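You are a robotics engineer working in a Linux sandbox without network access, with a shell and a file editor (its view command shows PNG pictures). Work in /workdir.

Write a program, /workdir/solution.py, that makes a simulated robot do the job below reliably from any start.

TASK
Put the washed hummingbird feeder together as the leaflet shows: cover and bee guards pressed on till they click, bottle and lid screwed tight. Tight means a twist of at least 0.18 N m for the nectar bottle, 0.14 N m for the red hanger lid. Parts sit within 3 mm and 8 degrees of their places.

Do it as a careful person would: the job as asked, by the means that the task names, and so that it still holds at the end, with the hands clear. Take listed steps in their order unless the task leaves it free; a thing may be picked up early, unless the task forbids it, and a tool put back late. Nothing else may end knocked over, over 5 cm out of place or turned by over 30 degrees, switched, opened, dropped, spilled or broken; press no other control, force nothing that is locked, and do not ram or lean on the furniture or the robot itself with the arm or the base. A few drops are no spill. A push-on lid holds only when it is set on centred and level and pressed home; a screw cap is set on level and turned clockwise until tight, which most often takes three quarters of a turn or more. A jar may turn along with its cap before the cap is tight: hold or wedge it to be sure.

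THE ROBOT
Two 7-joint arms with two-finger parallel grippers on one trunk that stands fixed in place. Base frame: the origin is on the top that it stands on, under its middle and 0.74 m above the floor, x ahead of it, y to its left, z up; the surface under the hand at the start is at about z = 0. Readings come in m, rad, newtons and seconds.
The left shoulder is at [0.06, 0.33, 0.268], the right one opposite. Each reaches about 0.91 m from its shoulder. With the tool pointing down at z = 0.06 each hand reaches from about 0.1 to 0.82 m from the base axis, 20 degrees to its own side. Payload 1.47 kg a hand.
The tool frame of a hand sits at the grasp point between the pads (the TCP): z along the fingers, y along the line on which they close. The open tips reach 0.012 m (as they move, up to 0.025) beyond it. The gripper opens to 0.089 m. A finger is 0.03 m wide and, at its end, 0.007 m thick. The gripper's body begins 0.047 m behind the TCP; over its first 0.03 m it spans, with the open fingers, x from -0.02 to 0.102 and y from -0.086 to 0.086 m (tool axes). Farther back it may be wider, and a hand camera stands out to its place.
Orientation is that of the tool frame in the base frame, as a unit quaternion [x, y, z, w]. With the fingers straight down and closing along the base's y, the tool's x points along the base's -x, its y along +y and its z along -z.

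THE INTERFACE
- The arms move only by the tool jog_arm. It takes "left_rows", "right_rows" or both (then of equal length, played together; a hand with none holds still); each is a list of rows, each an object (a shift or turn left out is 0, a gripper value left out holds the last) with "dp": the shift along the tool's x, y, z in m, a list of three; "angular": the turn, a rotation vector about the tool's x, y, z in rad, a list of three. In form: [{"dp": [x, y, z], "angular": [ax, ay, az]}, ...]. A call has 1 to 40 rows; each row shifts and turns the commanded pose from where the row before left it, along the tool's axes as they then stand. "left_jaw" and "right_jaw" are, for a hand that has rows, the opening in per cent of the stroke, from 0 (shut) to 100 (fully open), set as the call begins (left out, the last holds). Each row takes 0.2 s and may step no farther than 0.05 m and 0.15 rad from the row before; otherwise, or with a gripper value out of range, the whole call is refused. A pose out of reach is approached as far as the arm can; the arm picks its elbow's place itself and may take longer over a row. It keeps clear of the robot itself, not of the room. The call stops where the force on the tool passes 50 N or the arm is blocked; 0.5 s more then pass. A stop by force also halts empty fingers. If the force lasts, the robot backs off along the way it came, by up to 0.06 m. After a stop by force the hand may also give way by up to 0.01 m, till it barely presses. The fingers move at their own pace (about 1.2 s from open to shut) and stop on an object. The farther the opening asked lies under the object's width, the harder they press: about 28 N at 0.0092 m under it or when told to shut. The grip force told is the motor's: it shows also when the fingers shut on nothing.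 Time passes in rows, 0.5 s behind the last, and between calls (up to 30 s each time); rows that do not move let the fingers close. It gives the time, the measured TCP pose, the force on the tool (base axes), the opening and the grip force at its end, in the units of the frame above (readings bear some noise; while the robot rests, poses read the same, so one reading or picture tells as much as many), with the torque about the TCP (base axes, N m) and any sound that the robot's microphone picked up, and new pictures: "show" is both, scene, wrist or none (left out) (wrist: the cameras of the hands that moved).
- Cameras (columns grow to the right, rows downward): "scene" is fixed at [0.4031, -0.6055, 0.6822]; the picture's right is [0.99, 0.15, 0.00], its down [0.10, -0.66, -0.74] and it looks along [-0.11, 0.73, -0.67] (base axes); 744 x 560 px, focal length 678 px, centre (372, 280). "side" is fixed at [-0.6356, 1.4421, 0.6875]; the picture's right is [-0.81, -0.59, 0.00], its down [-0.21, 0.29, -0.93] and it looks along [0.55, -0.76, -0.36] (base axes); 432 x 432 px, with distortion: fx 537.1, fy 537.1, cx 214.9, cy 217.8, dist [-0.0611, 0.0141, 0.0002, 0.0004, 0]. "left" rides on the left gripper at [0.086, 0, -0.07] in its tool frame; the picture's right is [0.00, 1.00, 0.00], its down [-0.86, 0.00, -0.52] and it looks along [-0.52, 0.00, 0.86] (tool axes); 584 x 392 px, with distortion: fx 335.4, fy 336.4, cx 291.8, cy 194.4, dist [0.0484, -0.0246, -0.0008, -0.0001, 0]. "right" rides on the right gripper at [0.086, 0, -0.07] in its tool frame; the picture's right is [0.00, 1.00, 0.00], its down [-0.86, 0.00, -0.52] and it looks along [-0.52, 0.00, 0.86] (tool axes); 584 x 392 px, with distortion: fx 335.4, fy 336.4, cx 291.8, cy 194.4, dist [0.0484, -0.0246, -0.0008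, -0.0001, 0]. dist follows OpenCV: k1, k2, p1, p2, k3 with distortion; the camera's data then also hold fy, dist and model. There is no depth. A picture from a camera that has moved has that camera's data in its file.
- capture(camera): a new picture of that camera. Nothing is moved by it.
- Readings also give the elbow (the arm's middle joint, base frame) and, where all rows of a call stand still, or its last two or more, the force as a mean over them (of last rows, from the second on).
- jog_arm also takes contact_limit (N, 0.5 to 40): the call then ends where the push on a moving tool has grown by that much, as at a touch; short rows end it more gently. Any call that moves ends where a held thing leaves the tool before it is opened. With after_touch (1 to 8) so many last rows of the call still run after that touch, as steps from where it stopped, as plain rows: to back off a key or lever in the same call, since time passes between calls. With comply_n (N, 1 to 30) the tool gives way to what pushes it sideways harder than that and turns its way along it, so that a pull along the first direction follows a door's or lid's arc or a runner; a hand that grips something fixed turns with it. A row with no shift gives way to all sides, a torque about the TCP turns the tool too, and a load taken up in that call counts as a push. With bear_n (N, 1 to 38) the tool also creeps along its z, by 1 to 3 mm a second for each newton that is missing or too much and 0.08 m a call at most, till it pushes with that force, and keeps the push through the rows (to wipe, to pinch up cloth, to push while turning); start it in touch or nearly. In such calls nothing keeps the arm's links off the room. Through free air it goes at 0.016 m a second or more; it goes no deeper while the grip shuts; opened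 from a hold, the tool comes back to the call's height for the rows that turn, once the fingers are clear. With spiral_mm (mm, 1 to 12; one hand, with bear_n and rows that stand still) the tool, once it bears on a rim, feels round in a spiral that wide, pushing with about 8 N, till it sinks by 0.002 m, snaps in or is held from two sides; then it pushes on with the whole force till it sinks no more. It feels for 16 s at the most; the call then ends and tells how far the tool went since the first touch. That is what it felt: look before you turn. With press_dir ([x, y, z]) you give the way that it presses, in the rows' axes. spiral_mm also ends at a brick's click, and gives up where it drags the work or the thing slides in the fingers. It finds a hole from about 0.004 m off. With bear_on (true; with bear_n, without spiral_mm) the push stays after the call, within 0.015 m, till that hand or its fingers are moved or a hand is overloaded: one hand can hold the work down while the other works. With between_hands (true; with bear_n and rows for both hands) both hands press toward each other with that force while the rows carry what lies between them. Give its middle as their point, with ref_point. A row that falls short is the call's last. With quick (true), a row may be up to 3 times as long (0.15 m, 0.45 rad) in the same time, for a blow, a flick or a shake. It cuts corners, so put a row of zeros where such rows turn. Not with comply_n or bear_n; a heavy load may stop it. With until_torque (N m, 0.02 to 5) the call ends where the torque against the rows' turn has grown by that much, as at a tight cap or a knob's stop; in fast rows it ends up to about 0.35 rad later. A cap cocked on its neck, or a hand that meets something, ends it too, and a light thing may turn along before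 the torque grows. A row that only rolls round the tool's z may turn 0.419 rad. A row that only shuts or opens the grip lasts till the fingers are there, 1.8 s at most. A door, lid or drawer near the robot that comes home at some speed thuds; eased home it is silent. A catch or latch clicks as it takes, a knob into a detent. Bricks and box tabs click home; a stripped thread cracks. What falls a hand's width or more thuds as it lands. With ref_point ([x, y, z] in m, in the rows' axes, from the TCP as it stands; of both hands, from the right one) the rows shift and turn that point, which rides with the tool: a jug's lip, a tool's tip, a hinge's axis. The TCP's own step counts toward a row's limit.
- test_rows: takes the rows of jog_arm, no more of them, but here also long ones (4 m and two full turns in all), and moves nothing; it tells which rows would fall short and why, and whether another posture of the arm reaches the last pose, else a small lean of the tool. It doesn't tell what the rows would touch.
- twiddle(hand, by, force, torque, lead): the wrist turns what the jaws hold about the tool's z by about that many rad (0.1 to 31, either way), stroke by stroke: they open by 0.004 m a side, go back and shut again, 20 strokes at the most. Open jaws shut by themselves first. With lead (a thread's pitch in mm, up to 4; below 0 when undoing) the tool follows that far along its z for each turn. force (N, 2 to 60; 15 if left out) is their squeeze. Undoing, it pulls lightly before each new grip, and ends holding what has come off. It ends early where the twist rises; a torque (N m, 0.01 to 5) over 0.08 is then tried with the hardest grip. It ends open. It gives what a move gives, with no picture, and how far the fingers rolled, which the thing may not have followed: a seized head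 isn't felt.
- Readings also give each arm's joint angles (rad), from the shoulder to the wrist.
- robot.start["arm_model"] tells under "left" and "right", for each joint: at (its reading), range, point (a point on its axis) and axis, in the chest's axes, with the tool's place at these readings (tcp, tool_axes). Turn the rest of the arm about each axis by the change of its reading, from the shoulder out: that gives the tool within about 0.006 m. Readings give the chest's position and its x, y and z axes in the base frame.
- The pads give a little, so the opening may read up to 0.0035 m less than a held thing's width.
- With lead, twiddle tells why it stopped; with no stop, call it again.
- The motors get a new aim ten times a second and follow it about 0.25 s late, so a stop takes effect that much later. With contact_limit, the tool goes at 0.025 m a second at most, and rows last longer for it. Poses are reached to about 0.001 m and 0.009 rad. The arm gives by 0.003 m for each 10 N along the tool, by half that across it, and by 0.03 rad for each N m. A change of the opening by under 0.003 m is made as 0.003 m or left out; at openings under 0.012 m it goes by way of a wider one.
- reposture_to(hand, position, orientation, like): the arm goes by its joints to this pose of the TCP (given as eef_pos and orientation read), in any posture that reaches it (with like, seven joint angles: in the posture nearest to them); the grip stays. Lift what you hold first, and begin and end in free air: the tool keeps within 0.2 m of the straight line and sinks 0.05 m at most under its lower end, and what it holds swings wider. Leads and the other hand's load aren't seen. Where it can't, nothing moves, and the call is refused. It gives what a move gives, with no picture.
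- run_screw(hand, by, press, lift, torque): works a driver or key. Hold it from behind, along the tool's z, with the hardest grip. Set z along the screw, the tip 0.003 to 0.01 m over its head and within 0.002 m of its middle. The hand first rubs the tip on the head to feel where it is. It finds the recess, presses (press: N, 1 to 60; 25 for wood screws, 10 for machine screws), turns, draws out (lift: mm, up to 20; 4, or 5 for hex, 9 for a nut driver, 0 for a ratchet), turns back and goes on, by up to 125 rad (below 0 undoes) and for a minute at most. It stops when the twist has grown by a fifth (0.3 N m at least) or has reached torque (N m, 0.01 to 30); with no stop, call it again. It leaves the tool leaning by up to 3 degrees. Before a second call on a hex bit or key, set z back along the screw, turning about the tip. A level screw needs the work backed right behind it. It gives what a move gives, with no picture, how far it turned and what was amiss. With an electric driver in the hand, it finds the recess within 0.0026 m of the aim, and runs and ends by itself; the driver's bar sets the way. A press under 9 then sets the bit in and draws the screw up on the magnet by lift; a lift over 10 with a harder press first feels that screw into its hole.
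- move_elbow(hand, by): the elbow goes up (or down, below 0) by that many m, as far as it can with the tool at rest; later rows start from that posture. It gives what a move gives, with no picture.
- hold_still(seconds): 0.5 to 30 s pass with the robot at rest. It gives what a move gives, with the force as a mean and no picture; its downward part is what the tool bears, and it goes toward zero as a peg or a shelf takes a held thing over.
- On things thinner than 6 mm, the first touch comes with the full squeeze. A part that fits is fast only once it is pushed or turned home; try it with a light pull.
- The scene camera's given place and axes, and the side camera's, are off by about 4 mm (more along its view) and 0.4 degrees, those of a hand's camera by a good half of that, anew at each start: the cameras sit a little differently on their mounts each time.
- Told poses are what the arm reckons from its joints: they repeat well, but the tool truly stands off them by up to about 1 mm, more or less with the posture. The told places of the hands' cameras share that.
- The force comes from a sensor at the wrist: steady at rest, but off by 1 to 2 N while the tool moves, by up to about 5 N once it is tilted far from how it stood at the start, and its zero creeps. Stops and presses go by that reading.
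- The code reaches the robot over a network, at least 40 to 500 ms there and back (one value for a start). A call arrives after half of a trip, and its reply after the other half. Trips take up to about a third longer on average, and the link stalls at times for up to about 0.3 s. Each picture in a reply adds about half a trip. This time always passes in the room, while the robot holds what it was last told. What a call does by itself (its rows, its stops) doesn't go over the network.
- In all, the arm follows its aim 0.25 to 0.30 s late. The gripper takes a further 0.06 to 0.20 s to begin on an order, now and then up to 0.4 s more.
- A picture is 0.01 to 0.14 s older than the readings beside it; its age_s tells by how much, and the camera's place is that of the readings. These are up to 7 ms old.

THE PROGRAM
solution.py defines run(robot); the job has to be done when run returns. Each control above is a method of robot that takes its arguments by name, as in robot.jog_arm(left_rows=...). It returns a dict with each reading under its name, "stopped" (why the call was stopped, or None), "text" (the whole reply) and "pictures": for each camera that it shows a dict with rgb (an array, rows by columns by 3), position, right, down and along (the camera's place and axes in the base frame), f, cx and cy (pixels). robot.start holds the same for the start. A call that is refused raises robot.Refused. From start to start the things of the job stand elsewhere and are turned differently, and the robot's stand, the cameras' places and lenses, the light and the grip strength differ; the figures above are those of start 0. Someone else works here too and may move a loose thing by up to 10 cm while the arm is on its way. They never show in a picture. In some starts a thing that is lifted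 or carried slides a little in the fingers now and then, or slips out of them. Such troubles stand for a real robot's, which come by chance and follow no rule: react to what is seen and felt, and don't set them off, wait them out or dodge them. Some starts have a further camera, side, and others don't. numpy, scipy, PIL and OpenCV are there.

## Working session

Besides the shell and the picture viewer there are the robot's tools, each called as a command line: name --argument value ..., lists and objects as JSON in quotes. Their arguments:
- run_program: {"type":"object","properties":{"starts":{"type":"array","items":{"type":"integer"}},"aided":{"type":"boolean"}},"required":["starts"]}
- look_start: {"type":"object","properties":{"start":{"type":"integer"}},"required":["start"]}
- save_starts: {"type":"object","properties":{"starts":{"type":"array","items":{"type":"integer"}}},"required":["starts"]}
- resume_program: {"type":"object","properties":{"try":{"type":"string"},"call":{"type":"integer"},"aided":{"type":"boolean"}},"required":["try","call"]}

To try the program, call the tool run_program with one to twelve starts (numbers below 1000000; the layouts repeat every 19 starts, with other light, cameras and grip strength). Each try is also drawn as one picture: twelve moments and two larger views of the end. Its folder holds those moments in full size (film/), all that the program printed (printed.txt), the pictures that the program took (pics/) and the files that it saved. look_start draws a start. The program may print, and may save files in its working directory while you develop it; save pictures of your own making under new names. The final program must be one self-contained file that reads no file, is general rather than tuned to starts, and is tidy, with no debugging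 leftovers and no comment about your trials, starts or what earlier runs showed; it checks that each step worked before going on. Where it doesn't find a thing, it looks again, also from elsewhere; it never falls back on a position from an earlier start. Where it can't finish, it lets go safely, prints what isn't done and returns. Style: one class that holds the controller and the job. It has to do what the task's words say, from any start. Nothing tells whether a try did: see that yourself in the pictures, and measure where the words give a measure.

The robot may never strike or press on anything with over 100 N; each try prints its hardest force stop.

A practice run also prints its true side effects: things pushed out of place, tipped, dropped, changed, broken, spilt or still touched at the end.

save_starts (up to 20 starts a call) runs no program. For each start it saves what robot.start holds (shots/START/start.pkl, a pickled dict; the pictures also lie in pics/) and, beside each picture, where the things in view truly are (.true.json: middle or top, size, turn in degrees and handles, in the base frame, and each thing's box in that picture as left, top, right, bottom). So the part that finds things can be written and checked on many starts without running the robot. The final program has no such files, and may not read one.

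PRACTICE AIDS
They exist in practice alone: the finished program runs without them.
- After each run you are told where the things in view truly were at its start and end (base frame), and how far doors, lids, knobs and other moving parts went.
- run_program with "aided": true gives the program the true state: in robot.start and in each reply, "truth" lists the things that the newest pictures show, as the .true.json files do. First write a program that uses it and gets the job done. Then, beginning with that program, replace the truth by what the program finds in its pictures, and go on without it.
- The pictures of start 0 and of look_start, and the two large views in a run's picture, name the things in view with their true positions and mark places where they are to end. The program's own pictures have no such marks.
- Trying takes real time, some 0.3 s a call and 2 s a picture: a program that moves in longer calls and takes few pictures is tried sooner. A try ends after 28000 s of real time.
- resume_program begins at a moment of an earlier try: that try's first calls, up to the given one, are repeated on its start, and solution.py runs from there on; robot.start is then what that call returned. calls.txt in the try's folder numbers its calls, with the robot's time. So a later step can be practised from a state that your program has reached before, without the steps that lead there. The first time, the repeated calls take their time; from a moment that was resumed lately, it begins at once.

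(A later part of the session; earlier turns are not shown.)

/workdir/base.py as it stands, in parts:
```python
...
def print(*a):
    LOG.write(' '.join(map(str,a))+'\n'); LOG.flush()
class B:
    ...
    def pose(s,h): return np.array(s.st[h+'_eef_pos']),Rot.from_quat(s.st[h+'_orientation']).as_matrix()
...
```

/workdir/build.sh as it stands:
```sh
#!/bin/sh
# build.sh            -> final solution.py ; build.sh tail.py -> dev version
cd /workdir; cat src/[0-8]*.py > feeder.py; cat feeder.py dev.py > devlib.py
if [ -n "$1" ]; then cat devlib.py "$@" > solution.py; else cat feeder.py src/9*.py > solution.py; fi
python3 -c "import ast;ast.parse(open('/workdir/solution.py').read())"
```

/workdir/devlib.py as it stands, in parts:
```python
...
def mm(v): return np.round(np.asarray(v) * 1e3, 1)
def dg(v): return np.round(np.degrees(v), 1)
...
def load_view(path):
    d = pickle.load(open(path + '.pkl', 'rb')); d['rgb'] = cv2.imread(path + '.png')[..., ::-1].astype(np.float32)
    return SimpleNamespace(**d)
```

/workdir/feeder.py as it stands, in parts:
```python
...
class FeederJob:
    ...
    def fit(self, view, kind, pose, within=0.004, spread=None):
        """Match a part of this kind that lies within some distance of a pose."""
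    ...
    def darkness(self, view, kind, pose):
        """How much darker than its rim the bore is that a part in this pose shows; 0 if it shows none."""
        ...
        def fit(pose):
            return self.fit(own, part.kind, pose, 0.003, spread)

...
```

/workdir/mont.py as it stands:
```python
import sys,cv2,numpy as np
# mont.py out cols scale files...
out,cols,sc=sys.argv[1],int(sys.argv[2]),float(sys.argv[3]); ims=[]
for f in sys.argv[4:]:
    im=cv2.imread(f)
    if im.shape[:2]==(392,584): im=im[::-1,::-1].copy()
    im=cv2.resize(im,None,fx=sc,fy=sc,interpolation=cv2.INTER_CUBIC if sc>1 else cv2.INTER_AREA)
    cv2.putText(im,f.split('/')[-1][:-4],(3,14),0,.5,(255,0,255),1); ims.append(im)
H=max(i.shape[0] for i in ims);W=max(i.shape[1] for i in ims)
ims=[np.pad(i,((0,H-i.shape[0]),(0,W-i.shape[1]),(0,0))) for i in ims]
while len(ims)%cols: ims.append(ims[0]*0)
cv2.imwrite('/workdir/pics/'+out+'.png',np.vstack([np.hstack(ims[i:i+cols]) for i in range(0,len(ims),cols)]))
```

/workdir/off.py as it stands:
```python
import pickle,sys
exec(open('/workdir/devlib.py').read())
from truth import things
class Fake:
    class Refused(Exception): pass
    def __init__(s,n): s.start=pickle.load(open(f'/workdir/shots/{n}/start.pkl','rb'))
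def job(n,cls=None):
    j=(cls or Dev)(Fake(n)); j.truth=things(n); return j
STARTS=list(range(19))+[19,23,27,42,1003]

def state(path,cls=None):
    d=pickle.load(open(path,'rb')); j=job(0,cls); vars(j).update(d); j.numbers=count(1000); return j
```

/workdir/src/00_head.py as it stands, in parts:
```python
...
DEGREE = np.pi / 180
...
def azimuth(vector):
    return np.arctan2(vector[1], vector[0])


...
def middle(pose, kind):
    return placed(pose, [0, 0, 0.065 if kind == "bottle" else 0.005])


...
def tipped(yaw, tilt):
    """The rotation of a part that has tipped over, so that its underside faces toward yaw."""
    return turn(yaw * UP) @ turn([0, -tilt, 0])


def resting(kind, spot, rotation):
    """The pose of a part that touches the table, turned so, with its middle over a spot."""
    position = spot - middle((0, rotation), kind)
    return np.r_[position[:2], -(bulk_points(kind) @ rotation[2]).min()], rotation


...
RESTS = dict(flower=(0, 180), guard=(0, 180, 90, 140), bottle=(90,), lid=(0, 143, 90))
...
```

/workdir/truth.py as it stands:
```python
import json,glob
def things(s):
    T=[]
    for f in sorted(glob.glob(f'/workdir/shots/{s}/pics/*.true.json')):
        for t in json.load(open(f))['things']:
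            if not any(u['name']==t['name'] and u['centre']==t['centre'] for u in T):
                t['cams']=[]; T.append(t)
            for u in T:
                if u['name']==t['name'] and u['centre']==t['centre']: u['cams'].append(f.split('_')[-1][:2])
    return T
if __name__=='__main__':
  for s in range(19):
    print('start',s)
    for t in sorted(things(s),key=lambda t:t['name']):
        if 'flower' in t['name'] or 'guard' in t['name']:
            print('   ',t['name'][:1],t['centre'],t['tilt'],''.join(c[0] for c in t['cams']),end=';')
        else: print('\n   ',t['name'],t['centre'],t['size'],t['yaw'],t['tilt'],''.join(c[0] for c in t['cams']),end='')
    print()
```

run_program --starts '[0,3,17,7,10,1]' --aided true

```text
start 0: the program ran to its end; ended at 1118 s after 579 calls; force stops 0; side effects: none; picture: runs/028_start0/film.png
truly, at the start (base frame, m): nectar basin middle [0.337, 0.223, 0.015], turned -179.0 degrees; green perch ring middle [0.305, 0.481, 0.006], turned 153.0 degrees; white feeder flower middle [0.612, 0.371, 0.006], turned -92.0 degrees; white feeder flower middle [0.546, 0.143, 0.006], turned 68.0 degrees; white feeder flower middle [0.411, 0.095, 0.006], turned -109.0 degrees; white feeder flower middle [0.485, 0.15, 0.006], turned -168.0 degrees; black seal ring middle [0.291, -0.121, 0.003], turned -90.0 degrees; red basin cover middle [0.173, -0.177, 0.016], turned 18.0 degrees; yellow bee guard middle [0.571, -0.023, 0.007], turned 49.0 degrees; yellow bee guard middle [0.476, 0.076, 0.007], turned 107.0 degrees; yellow bee guard middle [0.168, 0.212, 0.007], turned 10.0 degrees; yellow bee guard middle [0.286, 0.094, 0.007], turned -125.0 degrees; nectar bottle middle [0.358, 0.013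, 0.028], turned 18.0 degrees; red hanger lid middle [0.498, 0.009, 0.018], turned -105.0 degrees; leaflet middle [0.712, 0.108, 0.133], turned -86.0 degrees
truly, at the end (base frame, m): nectar basin middle [0.435, 0.41, 0.015], turned 161.0 degrees; green perch ring middle [0.434, 0.41, 0.01], turned 131.0 degrees; white feeder flower middle [0.438, 0.451, 0.04], turned -96.0 degrees; white feeder flower middle [0.431, 0.369, 0.04], turned 13.0 degrees; white feeder flower middle [0.475, 0.407, 0.04], turned -150.0 degrees; white feeder flower middle [0.394, 0.413, 0.04], turned 103.0 degrees; black seal ring middle [0.434, 0.41, 0.037], turned -141.0 degrees; red basin cover middle [0.435, 0.41, 0.038], turned 41.0 degrees; yellow bee guard middle [0.432, 0.369, 0.053], turned -46.0 degrees; yellow bee guard middle [0.394, 0.413, 0.053], turned 12.0 degrees; yellow bee guard middle [0.476, 0.407, 0.053], turned -70.0 degrees; yellow bee guard middle [0.438, 0.451, 0.053], turned 155.0 degrees; nectar bottle middle [0.435, 0.41, 0.096], turned -31.0 degrees; red hanger lid middle [0.435, 0.41, 0.16], turned -122.0 degrees; leaflet middle [0.712, 0.108, 0.133], turned -86.0 degrees
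Setback in placing flower 1 of 4: the flower slipped out of the left hand
Setback in placing lid 1 of 1: the lid slipped out of the left hand
The feeder is put together.

start 3: the program ran to its end; ended at 988 s after 554 calls; force stops 0; side effects: none; picture: runs/028_start3/film.png
truly, at the start (base frame, m): nectar basin middle [0.431, 0.287, 0.015], turned 86.0 degrees; green perch ring middle [0.27, 0.513, 0.006], turned 36.0 degrees; white feeder flower middle [0.519, 0.517, 0.006], turned 127.0 degrees; white feeder flower middle [0.48, 0.172, 0.006], turned -147.0 degrees; white feeder flower middle [0.451, 0.582, 0.006], turned -87.0 degrees; white feeder flower middle [0.319, 0.258, 0.006], turned 36.0 degrees; black seal ring middle [0.181, -0.021, 0.003], turned 117.0 degrees; red basin cover middle [0.34, 0.058, 0.016], turned -169.0 degrees; yellow bee guard middle [0.573, 0.359, 0.007], turned -121.0 degrees; yellow bee guard middle [0.418, 0.428, 0.007], turned 22.0 degrees; yellow bee guard middle [0.229, 0.174, 0.007], turned 148.0 degrees; yellow bee guard middle [0.187, -0.165, 0.007], turned -117.0 degrees; nectar bottle middle [0.522, 0.018, 0.028], turned -108.0 degrees; red hanger lid middle [0.358, -0.137, 0.018], turned -118.0 degrees; leaflet middle [0.723, 0.318, 0.133], turned -88.0 degrees
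truly, at the end (base frame, m): nectar basin middle [0.359, 0.36, 0.015], turned 51.0 degrees; green perch ring middle [0.359, 0.361, 0.01], turned 0.0 degrees; white feeder flower middle [0.331, 0.389, 0.04], turned 169.0 degrees; white feeder flower middle [0.388, 0.389, 0.04], turned 119.0 degrees; white feeder flower middle [0.33, 0.331, 0.04], turned 155.0 degrees; white feeder flower middle [0.388, 0.331, 0.04], turned -11.0 degrees; black seal ring middle [0.181, -0.021, 0.003], turned 117.0 degrees; red basin cover middle [0.359, 0.36, 0.038], turned -180.0 degrees; yellow bee guard middle [0.388, 0.331, 0.053], turned 43.0 degrees; yellow bee guard middle [0.606, 0.342, 0.007], turned 149.0 degrees; yellow bee guard middle [0.388, 0.389, 0.053], turned -168.0 degrees; yellow bee guard middle [0.33, 0.389, 0.053], turned -73.0 degrees; nectar bottle middle [0.522, 0.018, 0.028], turned -108.0 degrees; red hanger lid middle [0.358, -0.137, 0.018], turned -118.0 degrees; leaflet middle [0.723, 0.318, 0.133], turned -88.0 degrees
Setback in placing guard 1 of 4: the guard slipped out of the left hand
Setback in placing guard 2 of 4: the guard is out of reach
Setback in placing guard 3 of 4: the guard has moved
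Setback in placing guard 3 of 4: the guard is no longer where it was
Setback in placing guard 3 of 4: the guard has slid in the fingers
Setback in placing guard 4 of 4: the guard is out of reach
Setback in placing guard 4 of 4: the guard is out of reach
Setback in placing guard 4 of 4: the guard is out of reach
Setback in placing guard 4 of 4: the guard is out of reach
Setback in placing guard 4 of 4: the guard is out of reach
Not done: placing guard 4 of 4, placing seal 1 of 1, placing bottle 1 of 1, screwing the bottle tight, placing lid 1 of 1, screwing the lid tight

start 17: the program ran to its end; ended at 800 s after 438 calls; force stops 0; side effects: none; picture: runs/028_start17/film.png
truly, at the start (base frame, m): nectar basin middle [0.227, 0.031, 0.015], turned -168.0 degrees; green perch ring middle [0.262, 0.259, 0.006], turned -6.0 degrees; white feeder flower middle [0.548, 0.277, 0.006], turned 155.0 degrees; white feeder flower middle [0.393, 0.343, 0.006], turned -56.0 degrees; white feeder flower middle [0.455, 0.249, 0.006], turned 97.0 degrees; white feeder flower middle [0.364, 0.129, 0.006], turned 0.0 degrees; black seal ring middle [0.393, -0.397, 0.003], turned -85.0 degrees; red basin cover middle [0.194, -0.176, 0.016], turned -110.0 degrees; yellow bee guard middle [0.441, 0.062, 0.007], turned -115.0 degrees; yellow bee guard middle [0.342, 0.008, 0.007], turned -111.0 degrees; yellow bee guard middle [0.544, 0.179, 0.007], turned 90.0 degrees; yellow bee guard middle [0.562, -0.112, 0.007], turned 149.0 degrees; nectar bottle middle [0.493, -0.26, 0.028], turned -29.0 degrees; red hanger lid middle [0.278, -0.336, 0.018], turned -21.0 degrees; leaflet middle [0.709, 0.094, 0.133], turned -85.0 degrees
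truly, at the end (base frame, m): nectar basin middle [0.36, -0.122, 0.015], turned -163.0 degrees; green perch ring middle [0.359, -0.122, 0.01], turned -1.0 degrees; white feeder flower middle [0.389, -0.151, 0.04], turned -80.0 degrees; white feeder flower middle [0.331, -0.151, 0.04], turned -137.0 degrees; white feeder flower middle [0.331, -0.093, 0.04], turned 28.0 degrees; white feeder flower middle [0.389, -0.093, 0.04], turned 43.0 degrees; black seal ring middle [0.259, 0.087, 0.015], turned -21.0 degrees; red basin cover middle [0.36, -0.122, 0.038], turned -90.0 degrees; yellow bee guard middle [0.331, -0.093, 0.053], turned -25.0 degrees; yellow bee guard middle [0.389, -0.093, 0.053], turned -50.0 degrees; yellow bee guard middle [0.332, -0.151, 0.053], turned -179.0 degrees; yellow bee guard middle [0.39, -0.151, 0.053], turned -121.0 degrees; nectar bottle middle [0.493, -0.26, 0.028], turned -29.0 degrees; red hanger lid middle [0.278, -0.336, 0.018], turned -21.0 degrees; leaflet middle [0.709, 0.094, 0.133], turned -85.0 degrees
Setback in placing seal 1 of 1: the seal slipped out of the right hand
Setback in placing seal 1 of 1: the seal is no longer where it was
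Setback in placing seal 1 of 1: the seal is no longer where it was
Setback in placing seal 1 of 1: the seal is no longer where it was
Setback in placing seal 1 of 1: the seal is no longer where it was
Not done: placing seal 1 of 1, placing bottle 1 of 1, screwing the bottle tight, placing lid 1 of 1, screwing the lid tight

start 7: the program ran to its end; ended at 1317 s after 617 calls; force stops 0; side effects: none; picture: runs/028_start7/film.png
truly, at the start (base frame, m): nectar basin middle [0.295, -0.093, 0.015], turned 129.0 degrees; green perch ring middle [0.22, 0.143, 0.006], turned -158.0 degrees; white feeder flower middle [0.509, 0.096, 0.006], turned -161.0 degrees; white feeder flower middle [0.434, 0.151, 0.006], turned 137.0 degrees; white feeder flower middle [0.55, -0.008, 0.006], turned -43.0 degrees; white feeder flower middle [0.226, -0.221, 0.006], turned 93.0 degrees; black seal ring middle [0.325, -0.542, 0.003], turned 83.0 degrees; red basin cover middle [0.469, -0.253, 0.016], turned -81.0 degrees; yellow bee guard middle [0.544, -0.359, 0.007], turned 38.0 degrees; yellow bee guard middle [0.316, -0.214, 0.007], turned -11.0 degrees; yellow bee guard middle [0.57, -0.133, 0.007], turned -172.0 degrees; yellow bee guard middle [0.495, -0.506, 0.007], turned 161.0 degrees; nectar bottle middle [0.444, -0.043, 0.028], turned -78.0 degrees; red hanger lid middle [0.314, -0.4, 0.018], turned 116.0 degrees; leaflet middle [0.721, -0.12, 0.133], turned -86.0 degrees
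truly, at the end (base frame, m): nectar basin middle [0.429, -0.069, 0.015], turned 108.0 degrees; green perch ring middle [0.429, -0.07, 0.01], turned -178.0 degrees; white feeder flower middle [0.4, -0.041, 0.04], turned 99.0 degrees; white feeder flower middle [0.4, -0.098, 0.04], turned 48.0 degrees; white feeder flower middle [0.458, -0.041, 0.04], turned -112.0 degrees; white feeder flower middle [0.458, -0.098, 0.04], turned 53.0 degrees; black seal ring middle [0.429, -0.07, 0.037], turned -47.0 degrees; red basin cover middle [0.429, -0.069, 0.038], turned -90.0 degrees; yellow bee guard middle [0.4, -0.04, 0.053], turned -51.0 degrees; yellow bee guard middle [0.458, -0.098, 0.053], turned -115.0 degrees; yellow bee guard middle [0.458, -0.04, 0.053], turned 97.0 degrees; yellow bee guard middle [0.4, -0.098, 0.053], turned 56.0 degrees; nectar bottle middle [0.429, -0.069, 0.096], turned -120.0 degrees; red hanger lid middle [0.429, -0.069, 0.16], turned 162.0 degrees; leaflet middle [0.721, -0.12, 0.133], turned -86.0 degrees
Setback in placing flower 3 of 4: the flower has moved
Setback in placing flower 3 of 4: the flower is no longer where it was
Setback in placing seal 1 of 1: the seal slipped out of the right hand
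Setback in placing bottle 1 of 1: the bottle slipped out of the left hand
Setback in screwing the lid tight: the lid is not in its place
The feeder is put together.

start 10: the program ran to its end; ended at 1573 s after 771 calls; force stops 0; side effects: none; picture: runs/028_start10/film.png
truly, at the start (base frame, m): nectar basin middle [0.351, 0.26, 0.015], turned -92.0 degrees; green perch ring middle [0.272, 0.451, 0.006], turned -166.0 degrees; white feeder flower middle [0.427, 0.614, 0.006], turned -41.0 degrees; white feeder flower middle [0.552, 0.498, 0.006], turned 70.0 degrees; white feeder flower middle [0.514, 0.048, 0.006], turned 27.0 degrees; white feeder flower middle [0.491, 0.606, 0.006], turned 170.0 degrees; black seal ring middle [0.453, 0.225, 0.003], turned 8.0 degrees; red basin cover middle [0.195, 0.116, 0.016], turned 81.0 degrees; yellow bee guard middle [0.477, 0.323, 0.007], turned 104.0 degrees; yellow bee guard middle [0.556, 0.205, 0.007], turned -136.0 degrees; yellow bee guard middle [0.346, 0.078, 0.007], turned -76.0 degrees; yellow bee guard middle [0.299, -0.122, 0.007], turned 71.0 degrees; nectar bottle middle [0.494, -0.066, 0.028], turned 122.0 degrees; red hanger lid middle [0.382, 0.141, 0.018], turned 110.0 degrees; leaflet middle [0.718, 0.233, 0.133], turned -86.0 degrees
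truly, at the end (base frame, m): nectar basin middle [0.299, -0.025, 0.015], turned -105.0 degrees; green perch ring middle [0.298, -0.026, 0.01], turned -179.0 degrees; white feeder flower middle [0.27, -0.054, 0.04], turned -135.0 degrees; white feeder flower middle [0.27, 0.004, 0.04], turned 135.0 degrees; white feeder flower middle [0.327, 0.004, 0.04], turned -27.0 degrees; white feeder flower middle [0.328, -0.054, 0.04], turned -117.0 degrees; black seal ring middle [0.299, -0.024, 0.037], turned -48.0 degrees; red basin cover middle [0.299, -0.025, 0.038], turned 90.0 degrees; yellow bee guard middle [0.328, -0.054, 0.053], turned 0.0 degrees; yellow bee guard middle [0.27, -0.054, 0.053], turned 134.0 degrees; yellow bee guard middle [0.328, 0.004, 0.053], turned -89.0 degrees; yellow bee guard middle [0.27, 0.004, 0.053], turned -4.0 degrees; nectar bottle middle [0.299, -0.025, 0.096], turned -23.0 degrees; red hanger lid middle [0.3, -0.026, 0.15], turned -33.0 degrees
Setback in placing flower 4 of 4: the flower has slid in the fingers
Setback in placing guard 1 of 4: the guard does not sit in its place
Setback in placing bottle 1 of 1: the bottle does not go into its place
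Setback in placing lid 1 of 1: the lid slipped out of the right hand
Setback in placing lid 1 of 1: the lid has moved
Setback in screwing the lid tight: the lid has not become tight
Setback in screwing the lid tight: the lid has not become tight
Setback in screwing the lid tight: the lid has not become tight
Setback in screwing the lid tight: the lid has not become tight
Setback in screwing the lid tight: the lid has not become tight
Not done: screwing the lid tight

start 1: the program ran to its end; ended at 1577 s after 673 calls; force stops 0; side effects: none; picture: runs/028_start1/film.png
truly, at the start (base frame, m): nectar basin middle [0.381, 0.204, 0.015], turned 1.0 degrees; green perch ring middle [0.282, 0.503, 0.006], turned 170.0 degrees; white feeder flower middle [0.428, 0.444, 0.006], turned 82.0 degrees; white feeder flower middle [0.475, 0.329, 0.006], turned 101.0 degrees; white feeder flower middle [0.414, 0.046, 0.006], turned 71.0 degrees; white feeder flower middle [0.531, 0.203, 0.006], turned 155.0 degrees; black seal ring middle [0.231, -0.106, 0.003], turned -75.0 degrees; red basin cover middle [0.204, 0.094, 0.016], turned 56.0 degrees; yellow bee guard middle [0.538, 0.366, 0.007], turned 64.0 degrees; yellow bee guard middle [0.472, 0.283, 0.007], turned 166.0 degrees; yellow bee guard middle [0.528, 0.01, 0.007], turned 20.0 degrees; yellow bee guard middle [0.291, 0.245, 0.007], turned -169.0 degrees; nectar bottle middle [0.415, -0.181, 0.028], turned -68.0 degrees; red hanger lid middle [0.257, -0.219, 0.018], turned -115.0 degrees; leaflet middle [0.693, 0.252, 0.133], turned -95.0 degrees
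truly, at the end (base frame, m): nectar basin middle [0.407, 0.182, 0.015], turned -86.0 degrees; green perch ring middle [0.407, 0.182, 0.01], turned 86.0 degrees; white feeder flower middle [0.375, 0.157, 0.04], turned 5.0 degrees; white feeder flower middle [0.382, 0.214, 0.04], turned -54.0 degrees; white feeder flower middle [0.433, 0.15, 0.04], turned 19.0 degrees; white feeder flower middle [0.439, 0.208, 0.04], turned 41.0 degrees; black seal ring middle [0.407, 0.181, 0.037], turned -37.0 degrees; red basin cover middle [0.407, 0.182, 0.038], turned -6.0 degrees; yellow bee guard middle [0.375, 0.156, 0.053], turned 146.0 degrees; yellow bee guard middle [0.382, 0.214, 0.053], turned -110.0 degrees; yellow bee guard middle [0.439, 0.207, 0.053], turned 151.0 degrees; yellow bee guard middle [0.433, 0.15, 0.053], turned 169.0 degrees; nectar bottle middle [0.407, 0.182, 0.096], turned -93.0 degrees; red hanger lid middle [0.407, 0.182, 0.16], turned -120.0 degrees; leaflet middle [0.693, 0.252, 0.133], turned -95.0 degrees
Setback in placing flower 1 of 4: the flower slipped out of the left hand
Setback in placing guard 1 of 4: the guard slipped out of the left hand
Setback in placing lid 1 of 1: the lid slipped out of the left hand
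The feeder is put together.
```

```bash
cd /workdir; grep -n -E '^##|TRUE lid|NEW .* lid|measure lid|FORGET lid|hold lid|attach lid' runs/028_start10/log.txt | cut -c1-150 | tail -32; echo; grep -n -E '^##|TRUE seal|NEW .* seal|measure seal|FORGET seal' runs/028_start17/log.txt | cut -c1-150 | tail -22; echo;  grep -n -E '^##|TRUE guard|NEW .* guard|measure guard|FORGET guard' runs/028_start3/log.txt | cut -c1-150 | sed -n '8,60p'
```

```text
6:   NEW true lid v002 None [376.  149.8   5. ] q0.78 s1.00 c39 blur18
277:## Setback in placing flower 4 of 4: the flower has slid in the fingers
338:## DROP guard 41 3 [281.8 -19.    0. ]
363:## Setback in placing guard 1 of 4: the guard does not sit in its place
800:## DROP seal 14 0 [285.8 -26.2   0. ]
869:## Setback in placing bottle 1 of 1: the bottle does not go into its place
972:   measure lid [382.7 142.    0. ] r[0. 0. 0.] true-own [-0.7 -1.   0. ] yaw 110.0 tilt 0
985:   hold lid [382.7 142.2  69.8] r[0.1 0.1 0. ] true-own [-0.7 -0.2  0.2] yaw 110.0 tilt 0
988:## DROP lid 60 0 [298.2 -14.    0. ]
990:   TRUE lid [581. 287.  14.] yaw 104.0 tilt 143 [-18.  47.] 
991:   FORGET lid [382.8 142.    0. ] r[0. 0. 0.]
992:## Setback in placing lid 1 of 1: the lid slipped out of the right hand
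996:   NEW true lid v159 None [566.9 298.3   5. ] q0.72 s1.00 c33 blur17
1008:   measure lid [579.1 286.4   0. ] r[0. 0. 0.] true-own [  1.9   0.6 -18. ] yaw 104.0 tilt 143
1012:## Setback in placing lid 1 of 1: the lid has moved
1017:   measure lid [578.8 286.8   0. ] r[0. 0. 0.] true-own [  2.2   0.2 -18. ] yaw 104.0 tilt 143
1030:   hold lid [580.  286.2  69.7] r[ 0.1  0.1 -0. ] true-own [  2.    1.8 -17.7] yaw 103.0 tilt 143
1037:   hold lid [298.5 -14.  186.7] r[-0.   0.2 -0.1] true-own [  1.5   2.  -17.7] yaw 103.0 tilt 143
1047:   attach lid [296.3 -13.5 141. ] r[0.  0.  1.8] true-own [  3.7   1.5 -12. ] yaw 107.0 tilt 171
1076:## Setback in screwing the lid tight: the lid has not become tight
1104:## Setback in screwing the lid tight: the lid has not become tight
1133:## Setback in screwing the lid tight: the lid has not become tight
1162:## Setback in screwing the lid tight: the lid has not become tight
1190:## Setback in screwing the lid tight: the lid has not become tight
1191:## Not done: screwing the lid tight

17:   NEW true seal v002 None [ 388.2 -395.     5. ] q0.93 s1.00 c22 blur15
424:   measure seal [ 393.1 -396.5    0. ] r[0. 0. 0.] true-own [-0.1 -0.5  0. ] yaw -85.0 tilt 0
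445:## DROP seal 70 45 [233.3  21.8   0. ]
447:   TRUE seal [259.  87.  15.] yaw -21.0 tilt 90 [-4. 34.] 
448:   FORGET seal [ 392.8 -396.7    0. ] r[0. 0. 0.]
449:## Setback in placing seal 1 of 1: the seal slipped out of the right hand
540:## SHED 0
577:   TRUE seal [259.  87.  15.] yaw -21.0 tilt 90 [-4. 34.] 
628:   NEW true seal v118 right [265.4  94.5   5. ] q0.63 s1.00 c7 blur6
632:   FORGET seal [265.4  94.5   0. ] r[0. 0. 0.]
633:## Setback in placing seal 1 of 1: the seal is no longer where it was
654:   NEW true seal v125 left [257.1  81.3   5. ] q0.56 s0.73 c10 blur7
664:   FORGET seal [259.8  78.1   0. ] r[0. 0. 0.]
665:## Setback in placing seal 1 of 1: the seal is no longer where it was
682:   NEW true seal v134 left [258.1  81.1   5. ] q0.67 s0.75 c14 blur7
687:   FORGET seal [258.1  81.1   0. ] r[0. 0. 0.]
688:## Setback in placing seal 1 of 1: the seal is no longer where it was
705:   NEW true seal v141 left [257.5  80.6   5. ] q0.64 s0.75 c15 blur7
710:   FORGET seal [257.5  80.6   0. ] r[0. 0. 0.]
711:## Setback in placing seal 1 of 1: the seal is no longer where it was
712:## Not done: placing seal 1 of 1, placing bottle 1 of 1, screwing the bottle tight, placing lid 1 of 1, screwing the lid tight

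287:   TRUE guard [606. 342.   7.] yaw 149.0 tilt 90 [-3. 18.] 
288:   TRUE guard [229. 174.   7.] yaw 148.0 tilt 0 [ 0. 15.] 
289:   TRUE guard [ 187. -165.    7.] yaw -117.0 tilt 0 [ 0. 15.] 
290:   FORGET guard [418.3 427.7   0. ] r[0. 0. 0.]
291:## Setback in placing guard 1 of 4: the guard slipped out of the left hand
300:   NEW true guard v053 left [609.1 342.9   5. ] q0.92 s0.60 c36 blur6
305:   measure guard [573.6 359.9   0. ] r[0. 0. 0.] true-own [ 0.4 -0.9  0. ] yaw -119.0 tilt 0
349:## Setback in placing guard 2 of 4: the guard is out of reach
354:   measure guard [229.2 174.6   0. ] r[0. 0. 0.] true-own [-0.2 -0.6  0. ] yaw 148.0 tilt 0
398:   measure guard [ 187.4 -164.6    0. ] r[0. 0. 0.] true-own [-0.4 -0.4  0. ] yaw -117.0 tilt 0
402:## Setback in placing guard 3 of 4: the guard has moved
408:   NEW true guard v069 left [ 280.5 -143.6    5. ] q0.98 s1.00 c20 blur2
409:   FORGET guard [ 187.4 -164.6    0. ] r[0. 0. 0.]
410:## Setback in placing guard 3 of 4: the guard is no longer where it was
414:   measure guard [ 279.6 -144.2    0. ] r[0. 0. 0.] true-own [0.4 0.2 0. ] yaw -117.0 tilt 0
434:## Setback in placing guard 3 of 4: the guard has slid in the fingers
448:   measure guard [359.8 179.9   0. ] r[0. 0. 0.] true-own [0.2 0.1 0. ] yaw -27.0 tilt 0
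489:## Setback in placing guard 4 of 4: the guard is out of reach
546:## SHED 0
580:   TRUE guard [280. 139.  53.] yaw -3.0 tilt 0 [46. 60.] 
581:   TRUE guard [606. 342.   7.] yaw 149.0 tilt 90 [-3. 18.] 
582:   TRUE guard [321. 180.  53.] yaw 147.0 tilt 0 [46. 60.] 
583:   TRUE guard [281. 221.  53.] yaw -118.0 tilt 0 [46. 60.] 
588:## Setback in placing guard 4 of 4: the guard is out of reach
591:## Setback in placing guard 4 of 4: the guard is out of reach
674:   NEW FALSE guard v134 None [362.6 206.5   5. ] q1.00 s1.00 c32 blur18
736:   FORGET guard [362.6 206.5   0. ] r[0. 0. 0.]
855:## SHED 0
889:   TRUE guard [388. 331.  53.] yaw 43.0 tilt 0 [46. 60.] 
890:   TRUE guard [606. 342.   7.] yaw 149.0 tilt 90 [-3. 18.] 
891:   TRUE guard [388. 389.  53.] yaw -168.0 tilt 0 [46. 60.] 
892:   TRUE guard [330. 389.  53.] yaw -73.0 tilt 0 [46. 60.] 
897:## Setback in placing guard 4 of 4: the guard is out of reach
900:## Setback in placing guard 4 of 4: the guard is out of reach
901:## Not done: placing guard 4 of 4, placing seal 1 of 1, placing bottle 1 of 1, screwing the bottle tight, placing lid 1 of 1, screwing the lid tig
```

```bash
cd /workdir && for s in 0 1 7; do grep -n -E '^##|TRUE lid|NEW .* lid|measure lid|FORGET lid|hold lid|attach lid' runs/028_start$s/log.txt | cut -c1-130 | sed -n '/DROP lid/,$p'; done; sed -n '996,1030p' runs/028_start10/log.txt | grep view | tr '\n' ' '; python3 mont.py a 3 0.8 $(for v in 161 162 163 164 165 166; do echo runs/028_start10/v$v.png; done)
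```

```text
812:## DROP lid 130 0 [423.3 406.5   0. ]
814:   TRUE lid [553. 398.  18.] yaw -108.0 tilt 0 [ 0. 37.] 
815:   FORGET lid [498.8   8.6   0. ] r[0. 0. 0.]
816:## Setback in placing lid 1 of 1: the lid slipped out of the left hand
821:   NEW true lid v138 None [557.1 404.1   5. ] q1.00 s1.00 c19 blur20
829:   measure lid [553.7 398.    0. ] r[0. 0. 0.] true-own [-0.7 -0.   0. ] yaw -108.0 tilt 0
842:   hold lid [553.1 398.5  69.7] r[-0.   0.4 -0. ] true-own [-1.1 -0.5  0.3] yaw -108.0 tilt 0
848:   hold lid [420.5 406.4 187.1] r[-0.1 -0.1 -0.1] true-own [-1.5  0.6 -0.1] yaw -108.0 tilt 0
857:   attach lid [424.1 406.7 141. ] r[ 0.   0.  -0.1] true-own [-0.1  0.3  6. ] yaw -108.0 tilt 0
906:## The feeder is put together.
965:## DROP lid 130 180 [396.4 185.3   0. ]
967:   TRUE lid [315. 286.  18.] yaw -118.0 tilt 0 [ 0. 37.] 
968:   FORGET lid [ 257.4 -218.4    0. ] r[0. 0. 0.]
969:## Setback in placing lid 1 of 1: the lid slipped out of the left hand
973:   NEW true lid v170 None [310.4 277.8   5. ] q0.93 s1.00 c49 blur19
981:   measure lid [314.7 286.    0. ] r[0. 0. 0.] true-own [ 0.3 -0.   0. ] yaw -118.0 tilt 0
994:   hold lid [314.6 286.1  70.2] r[ 0. -0.  0.] true-own [ 0.4 -1.1 -0.2] yaw -118.0 tilt 0
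1000:   hold lid [396.9 183.2 186.9] r[ 0. -0.  0.] true-own [ 0.1 -1.2  0.1] yaw -118.0 tilt 0
1006:   attach lid [396.6 185.1 141. ] r[0. 0. 0.] true-own [ 0.4 -1.1  6. ] yaw -118.0 tilt 0
1054:## The feeder is put together.
867:## DROP lid 12 0 [411.5 -91.8   0. ]
869:   TRUE lid [ 576. -165.   18.] yaw 169.0 tilt 0 [ 0. 37.] 
870:   FORGET lid [ 312.7 -399.     0. ] r[0. 0. 0.]
871:   attach lid [411.5 -91.8 141. ] r[0. 0. 0.] true-own [ 164.5  -73.2 -141. ] yaw 169.0 tilt 0
884:   FORGET lid [411.4 -91.8 141. ] r[ 0.  0. -0.]
885:## Setback in screwing the lid tight: the lid is not in its place
890:   NEW true lid v152 None [ 574.7 -169.5    5. ] q0.96 s0.70 c15 blur18
898:   measure lid [ 573.9 -165.1    0. ] r[0. 0. 0.] true-own [2.1 0.1 0. ] yaw 169.0 tilt 0
911:   hold lid [ 573.7 -164.5   70. ] r[ 0. -0.  0.] true-own [ 1.3 -0.5 -0. ] yaw 169.0 tilt 0
917:   hold lid [419.3 -74.6 187.1] r[ 0. -0.  0.] true-own [ 1.7 -0.4 -0.1] yaw 169.0 tilt 0
923:   attach lid [418.1 -75.5 141. ] r[0. 0. 0.] true-own [ 0.9 -0.5  6. ] yaw 169.0 tilt 0
971:## The feeder is put together.
   view v160    view v161    view v162    view v163    view v164    view v165    view v166 
```

View /workdir/pics/a.png

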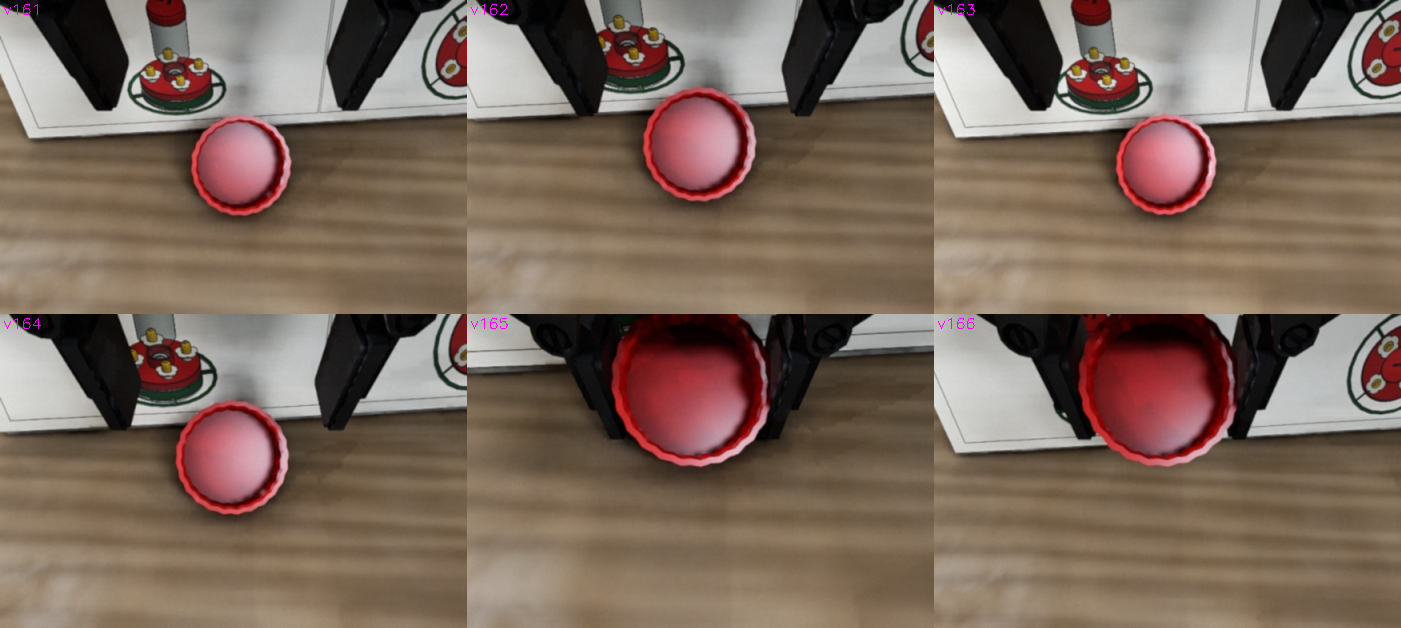

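```bash
cd /workdir && ./build.sh xr.py && cat > t21.py <<'EOF'
exec(open('/workdir/off.py').read())
j=job(0)
def show(run,name,kind,spot):
    v=load_view(f'runs/{run}/{name}'); out=[]
    for tilt in RESTS[kind]:
        yaws=range(0,360,30) if tilt%180 else (0,)
        fs=[j.fit(v,kind,resting(kind,spot,tipped(y*DEGREE,tilt*DEGREE)),.006) for y in yaws]
        fs=sorted(fs,key=lambda f:f.quality)[-3:]; fs+=[j.fit(v,kind,f.pose,.006) for f in fs]
        f=max(fs,key=lambda f:f.quality+.6*j.darkness(v,kind,f.pose))
        out.append(f'{tilt}: q{f.quality:.2f} s{f.seen:.2f} d{j.darkness(v,kind,f.pose):.2f} foot{dg(azimuth(-f.pose[1][:,2])):.0f} {mm(middle(f.pose,kind))[:2]}')
    print(run,name,v.hand,f'dist{np.linalg.norm(v.camera[0]-spot):.2f}',' | '.join(out))
if __name__=='__main__':
  for n in (159,160,161,162,163,164): show('028_start10',f'v{n}','lid',np.array([.579,.286,0]))
  for n in (139,140,141): show('028_start0',f'v{n}','lid',np.array([.553,.398,0]))
EOF
python3 t21.py; grep -n -A25 'lid slipped' runs/025_start103/log.txt | grep -E 'view|NEW|measure' | head; grep -n -A25 'lid slipped' runs/025_start16/log.txt | grep -E 'view|NEW|measure' | head
```

```text
028_start10 v159 None dist1.02 0: q0.85 s1.00 d0.00 foot-180 [567.3 297.6] | 143: q1.00 s1.00 d0.00 foot-166 [568.  294.6] | 90: q0.39 s1.00 d0.00 foot-18 [579.1 291. ]
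028_start10 v160 left dist0.56 0: q0.63 s1.00 d0.00 foot-180 [580.3 291.5] | 143: q1.00 s1.00 d0.00 foot-91 [573. 283.] | 90: q0.53 s1.00 d0.00 foot-150 [572.3 282.1]
028_start10 v161 left dist0.19 0: q0.33 s1.00 d0.00 foot-180 [579.  286.2] | 143: q1.00 s1.00 d0.00 foot-167 [571.8 284.9] | 90: q0.29 s1.00 d0.00 foot139 [572.7 284. ]
028_start10 v162 left dist0.17 0: q0.27 s1.00 d0.00 foot-180 [579.4 286.1] | 143: q0.97 s1.00 d0.00 foot-161 [571.4 284.7] | 90: q0.27 s1.00 d0.00 foot145 [570.9 285. ]
028_start10 v163 left dist0.19 0: q0.30 s1.00 d0.00 foot-180 [578.7 286.6] | 143: q0.98 s1.00 d0.00 foot-162 [571.5 284.5] | 90: q0.27 s1.00 d0.00 foot-151 [572.6 286.2]
028_start10 v164 left dist0.17 0: q0.30 s1.00 d0.00 foot-180 [579.4 286. ] | 143: q0.99 s1.00 d0.00 foot-161 [571.4 284.8] | 90: q0.25 s1.00 d0.00 foot138 [571.7 284.1]
028_start0 v139 left dist0.45 0: q1.00 s1.00 d0.00 foot-180 [554.  399.1] | 143: q0.85 s1.00 d0.00 foot173 [552.6 399.5] | 90: q0.46 s1.00 d0.00 foot139 [564.1 393.3]
028_start0 v140 left dist0.18 0: q0.85 s1.00 d0.00 foot-180 [553.7 398. ] | 143: q0.46 s1.00 d0.00 foot87 [554.3 398.8] | 90: q0.33 s1.00 d0.00 foot31 [563.9 406. ]
028_start0 v141 left dist0.16 0: q0.82 s1.00 d0.00 foot-180 [553.6 398.1] | 143: q0.44 s1.00 d0.00 foot97 [556.5 401.2] | 90: q0.43 s1.00 d0.00 foot-146 [562.4 405.8]
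636-   view v106
639-   view v107
646-   view v108
650-   view v109
846-   view v147
849-   view v148
850-   measure lid [261.4 582.3   0. ] r[0. 0. 0.] true-own [-0.4 -0.3  0. ] yaw -60.0 tilt 0
853-   view v149
858-   view v150
860-   view v151
865-   view v152
```

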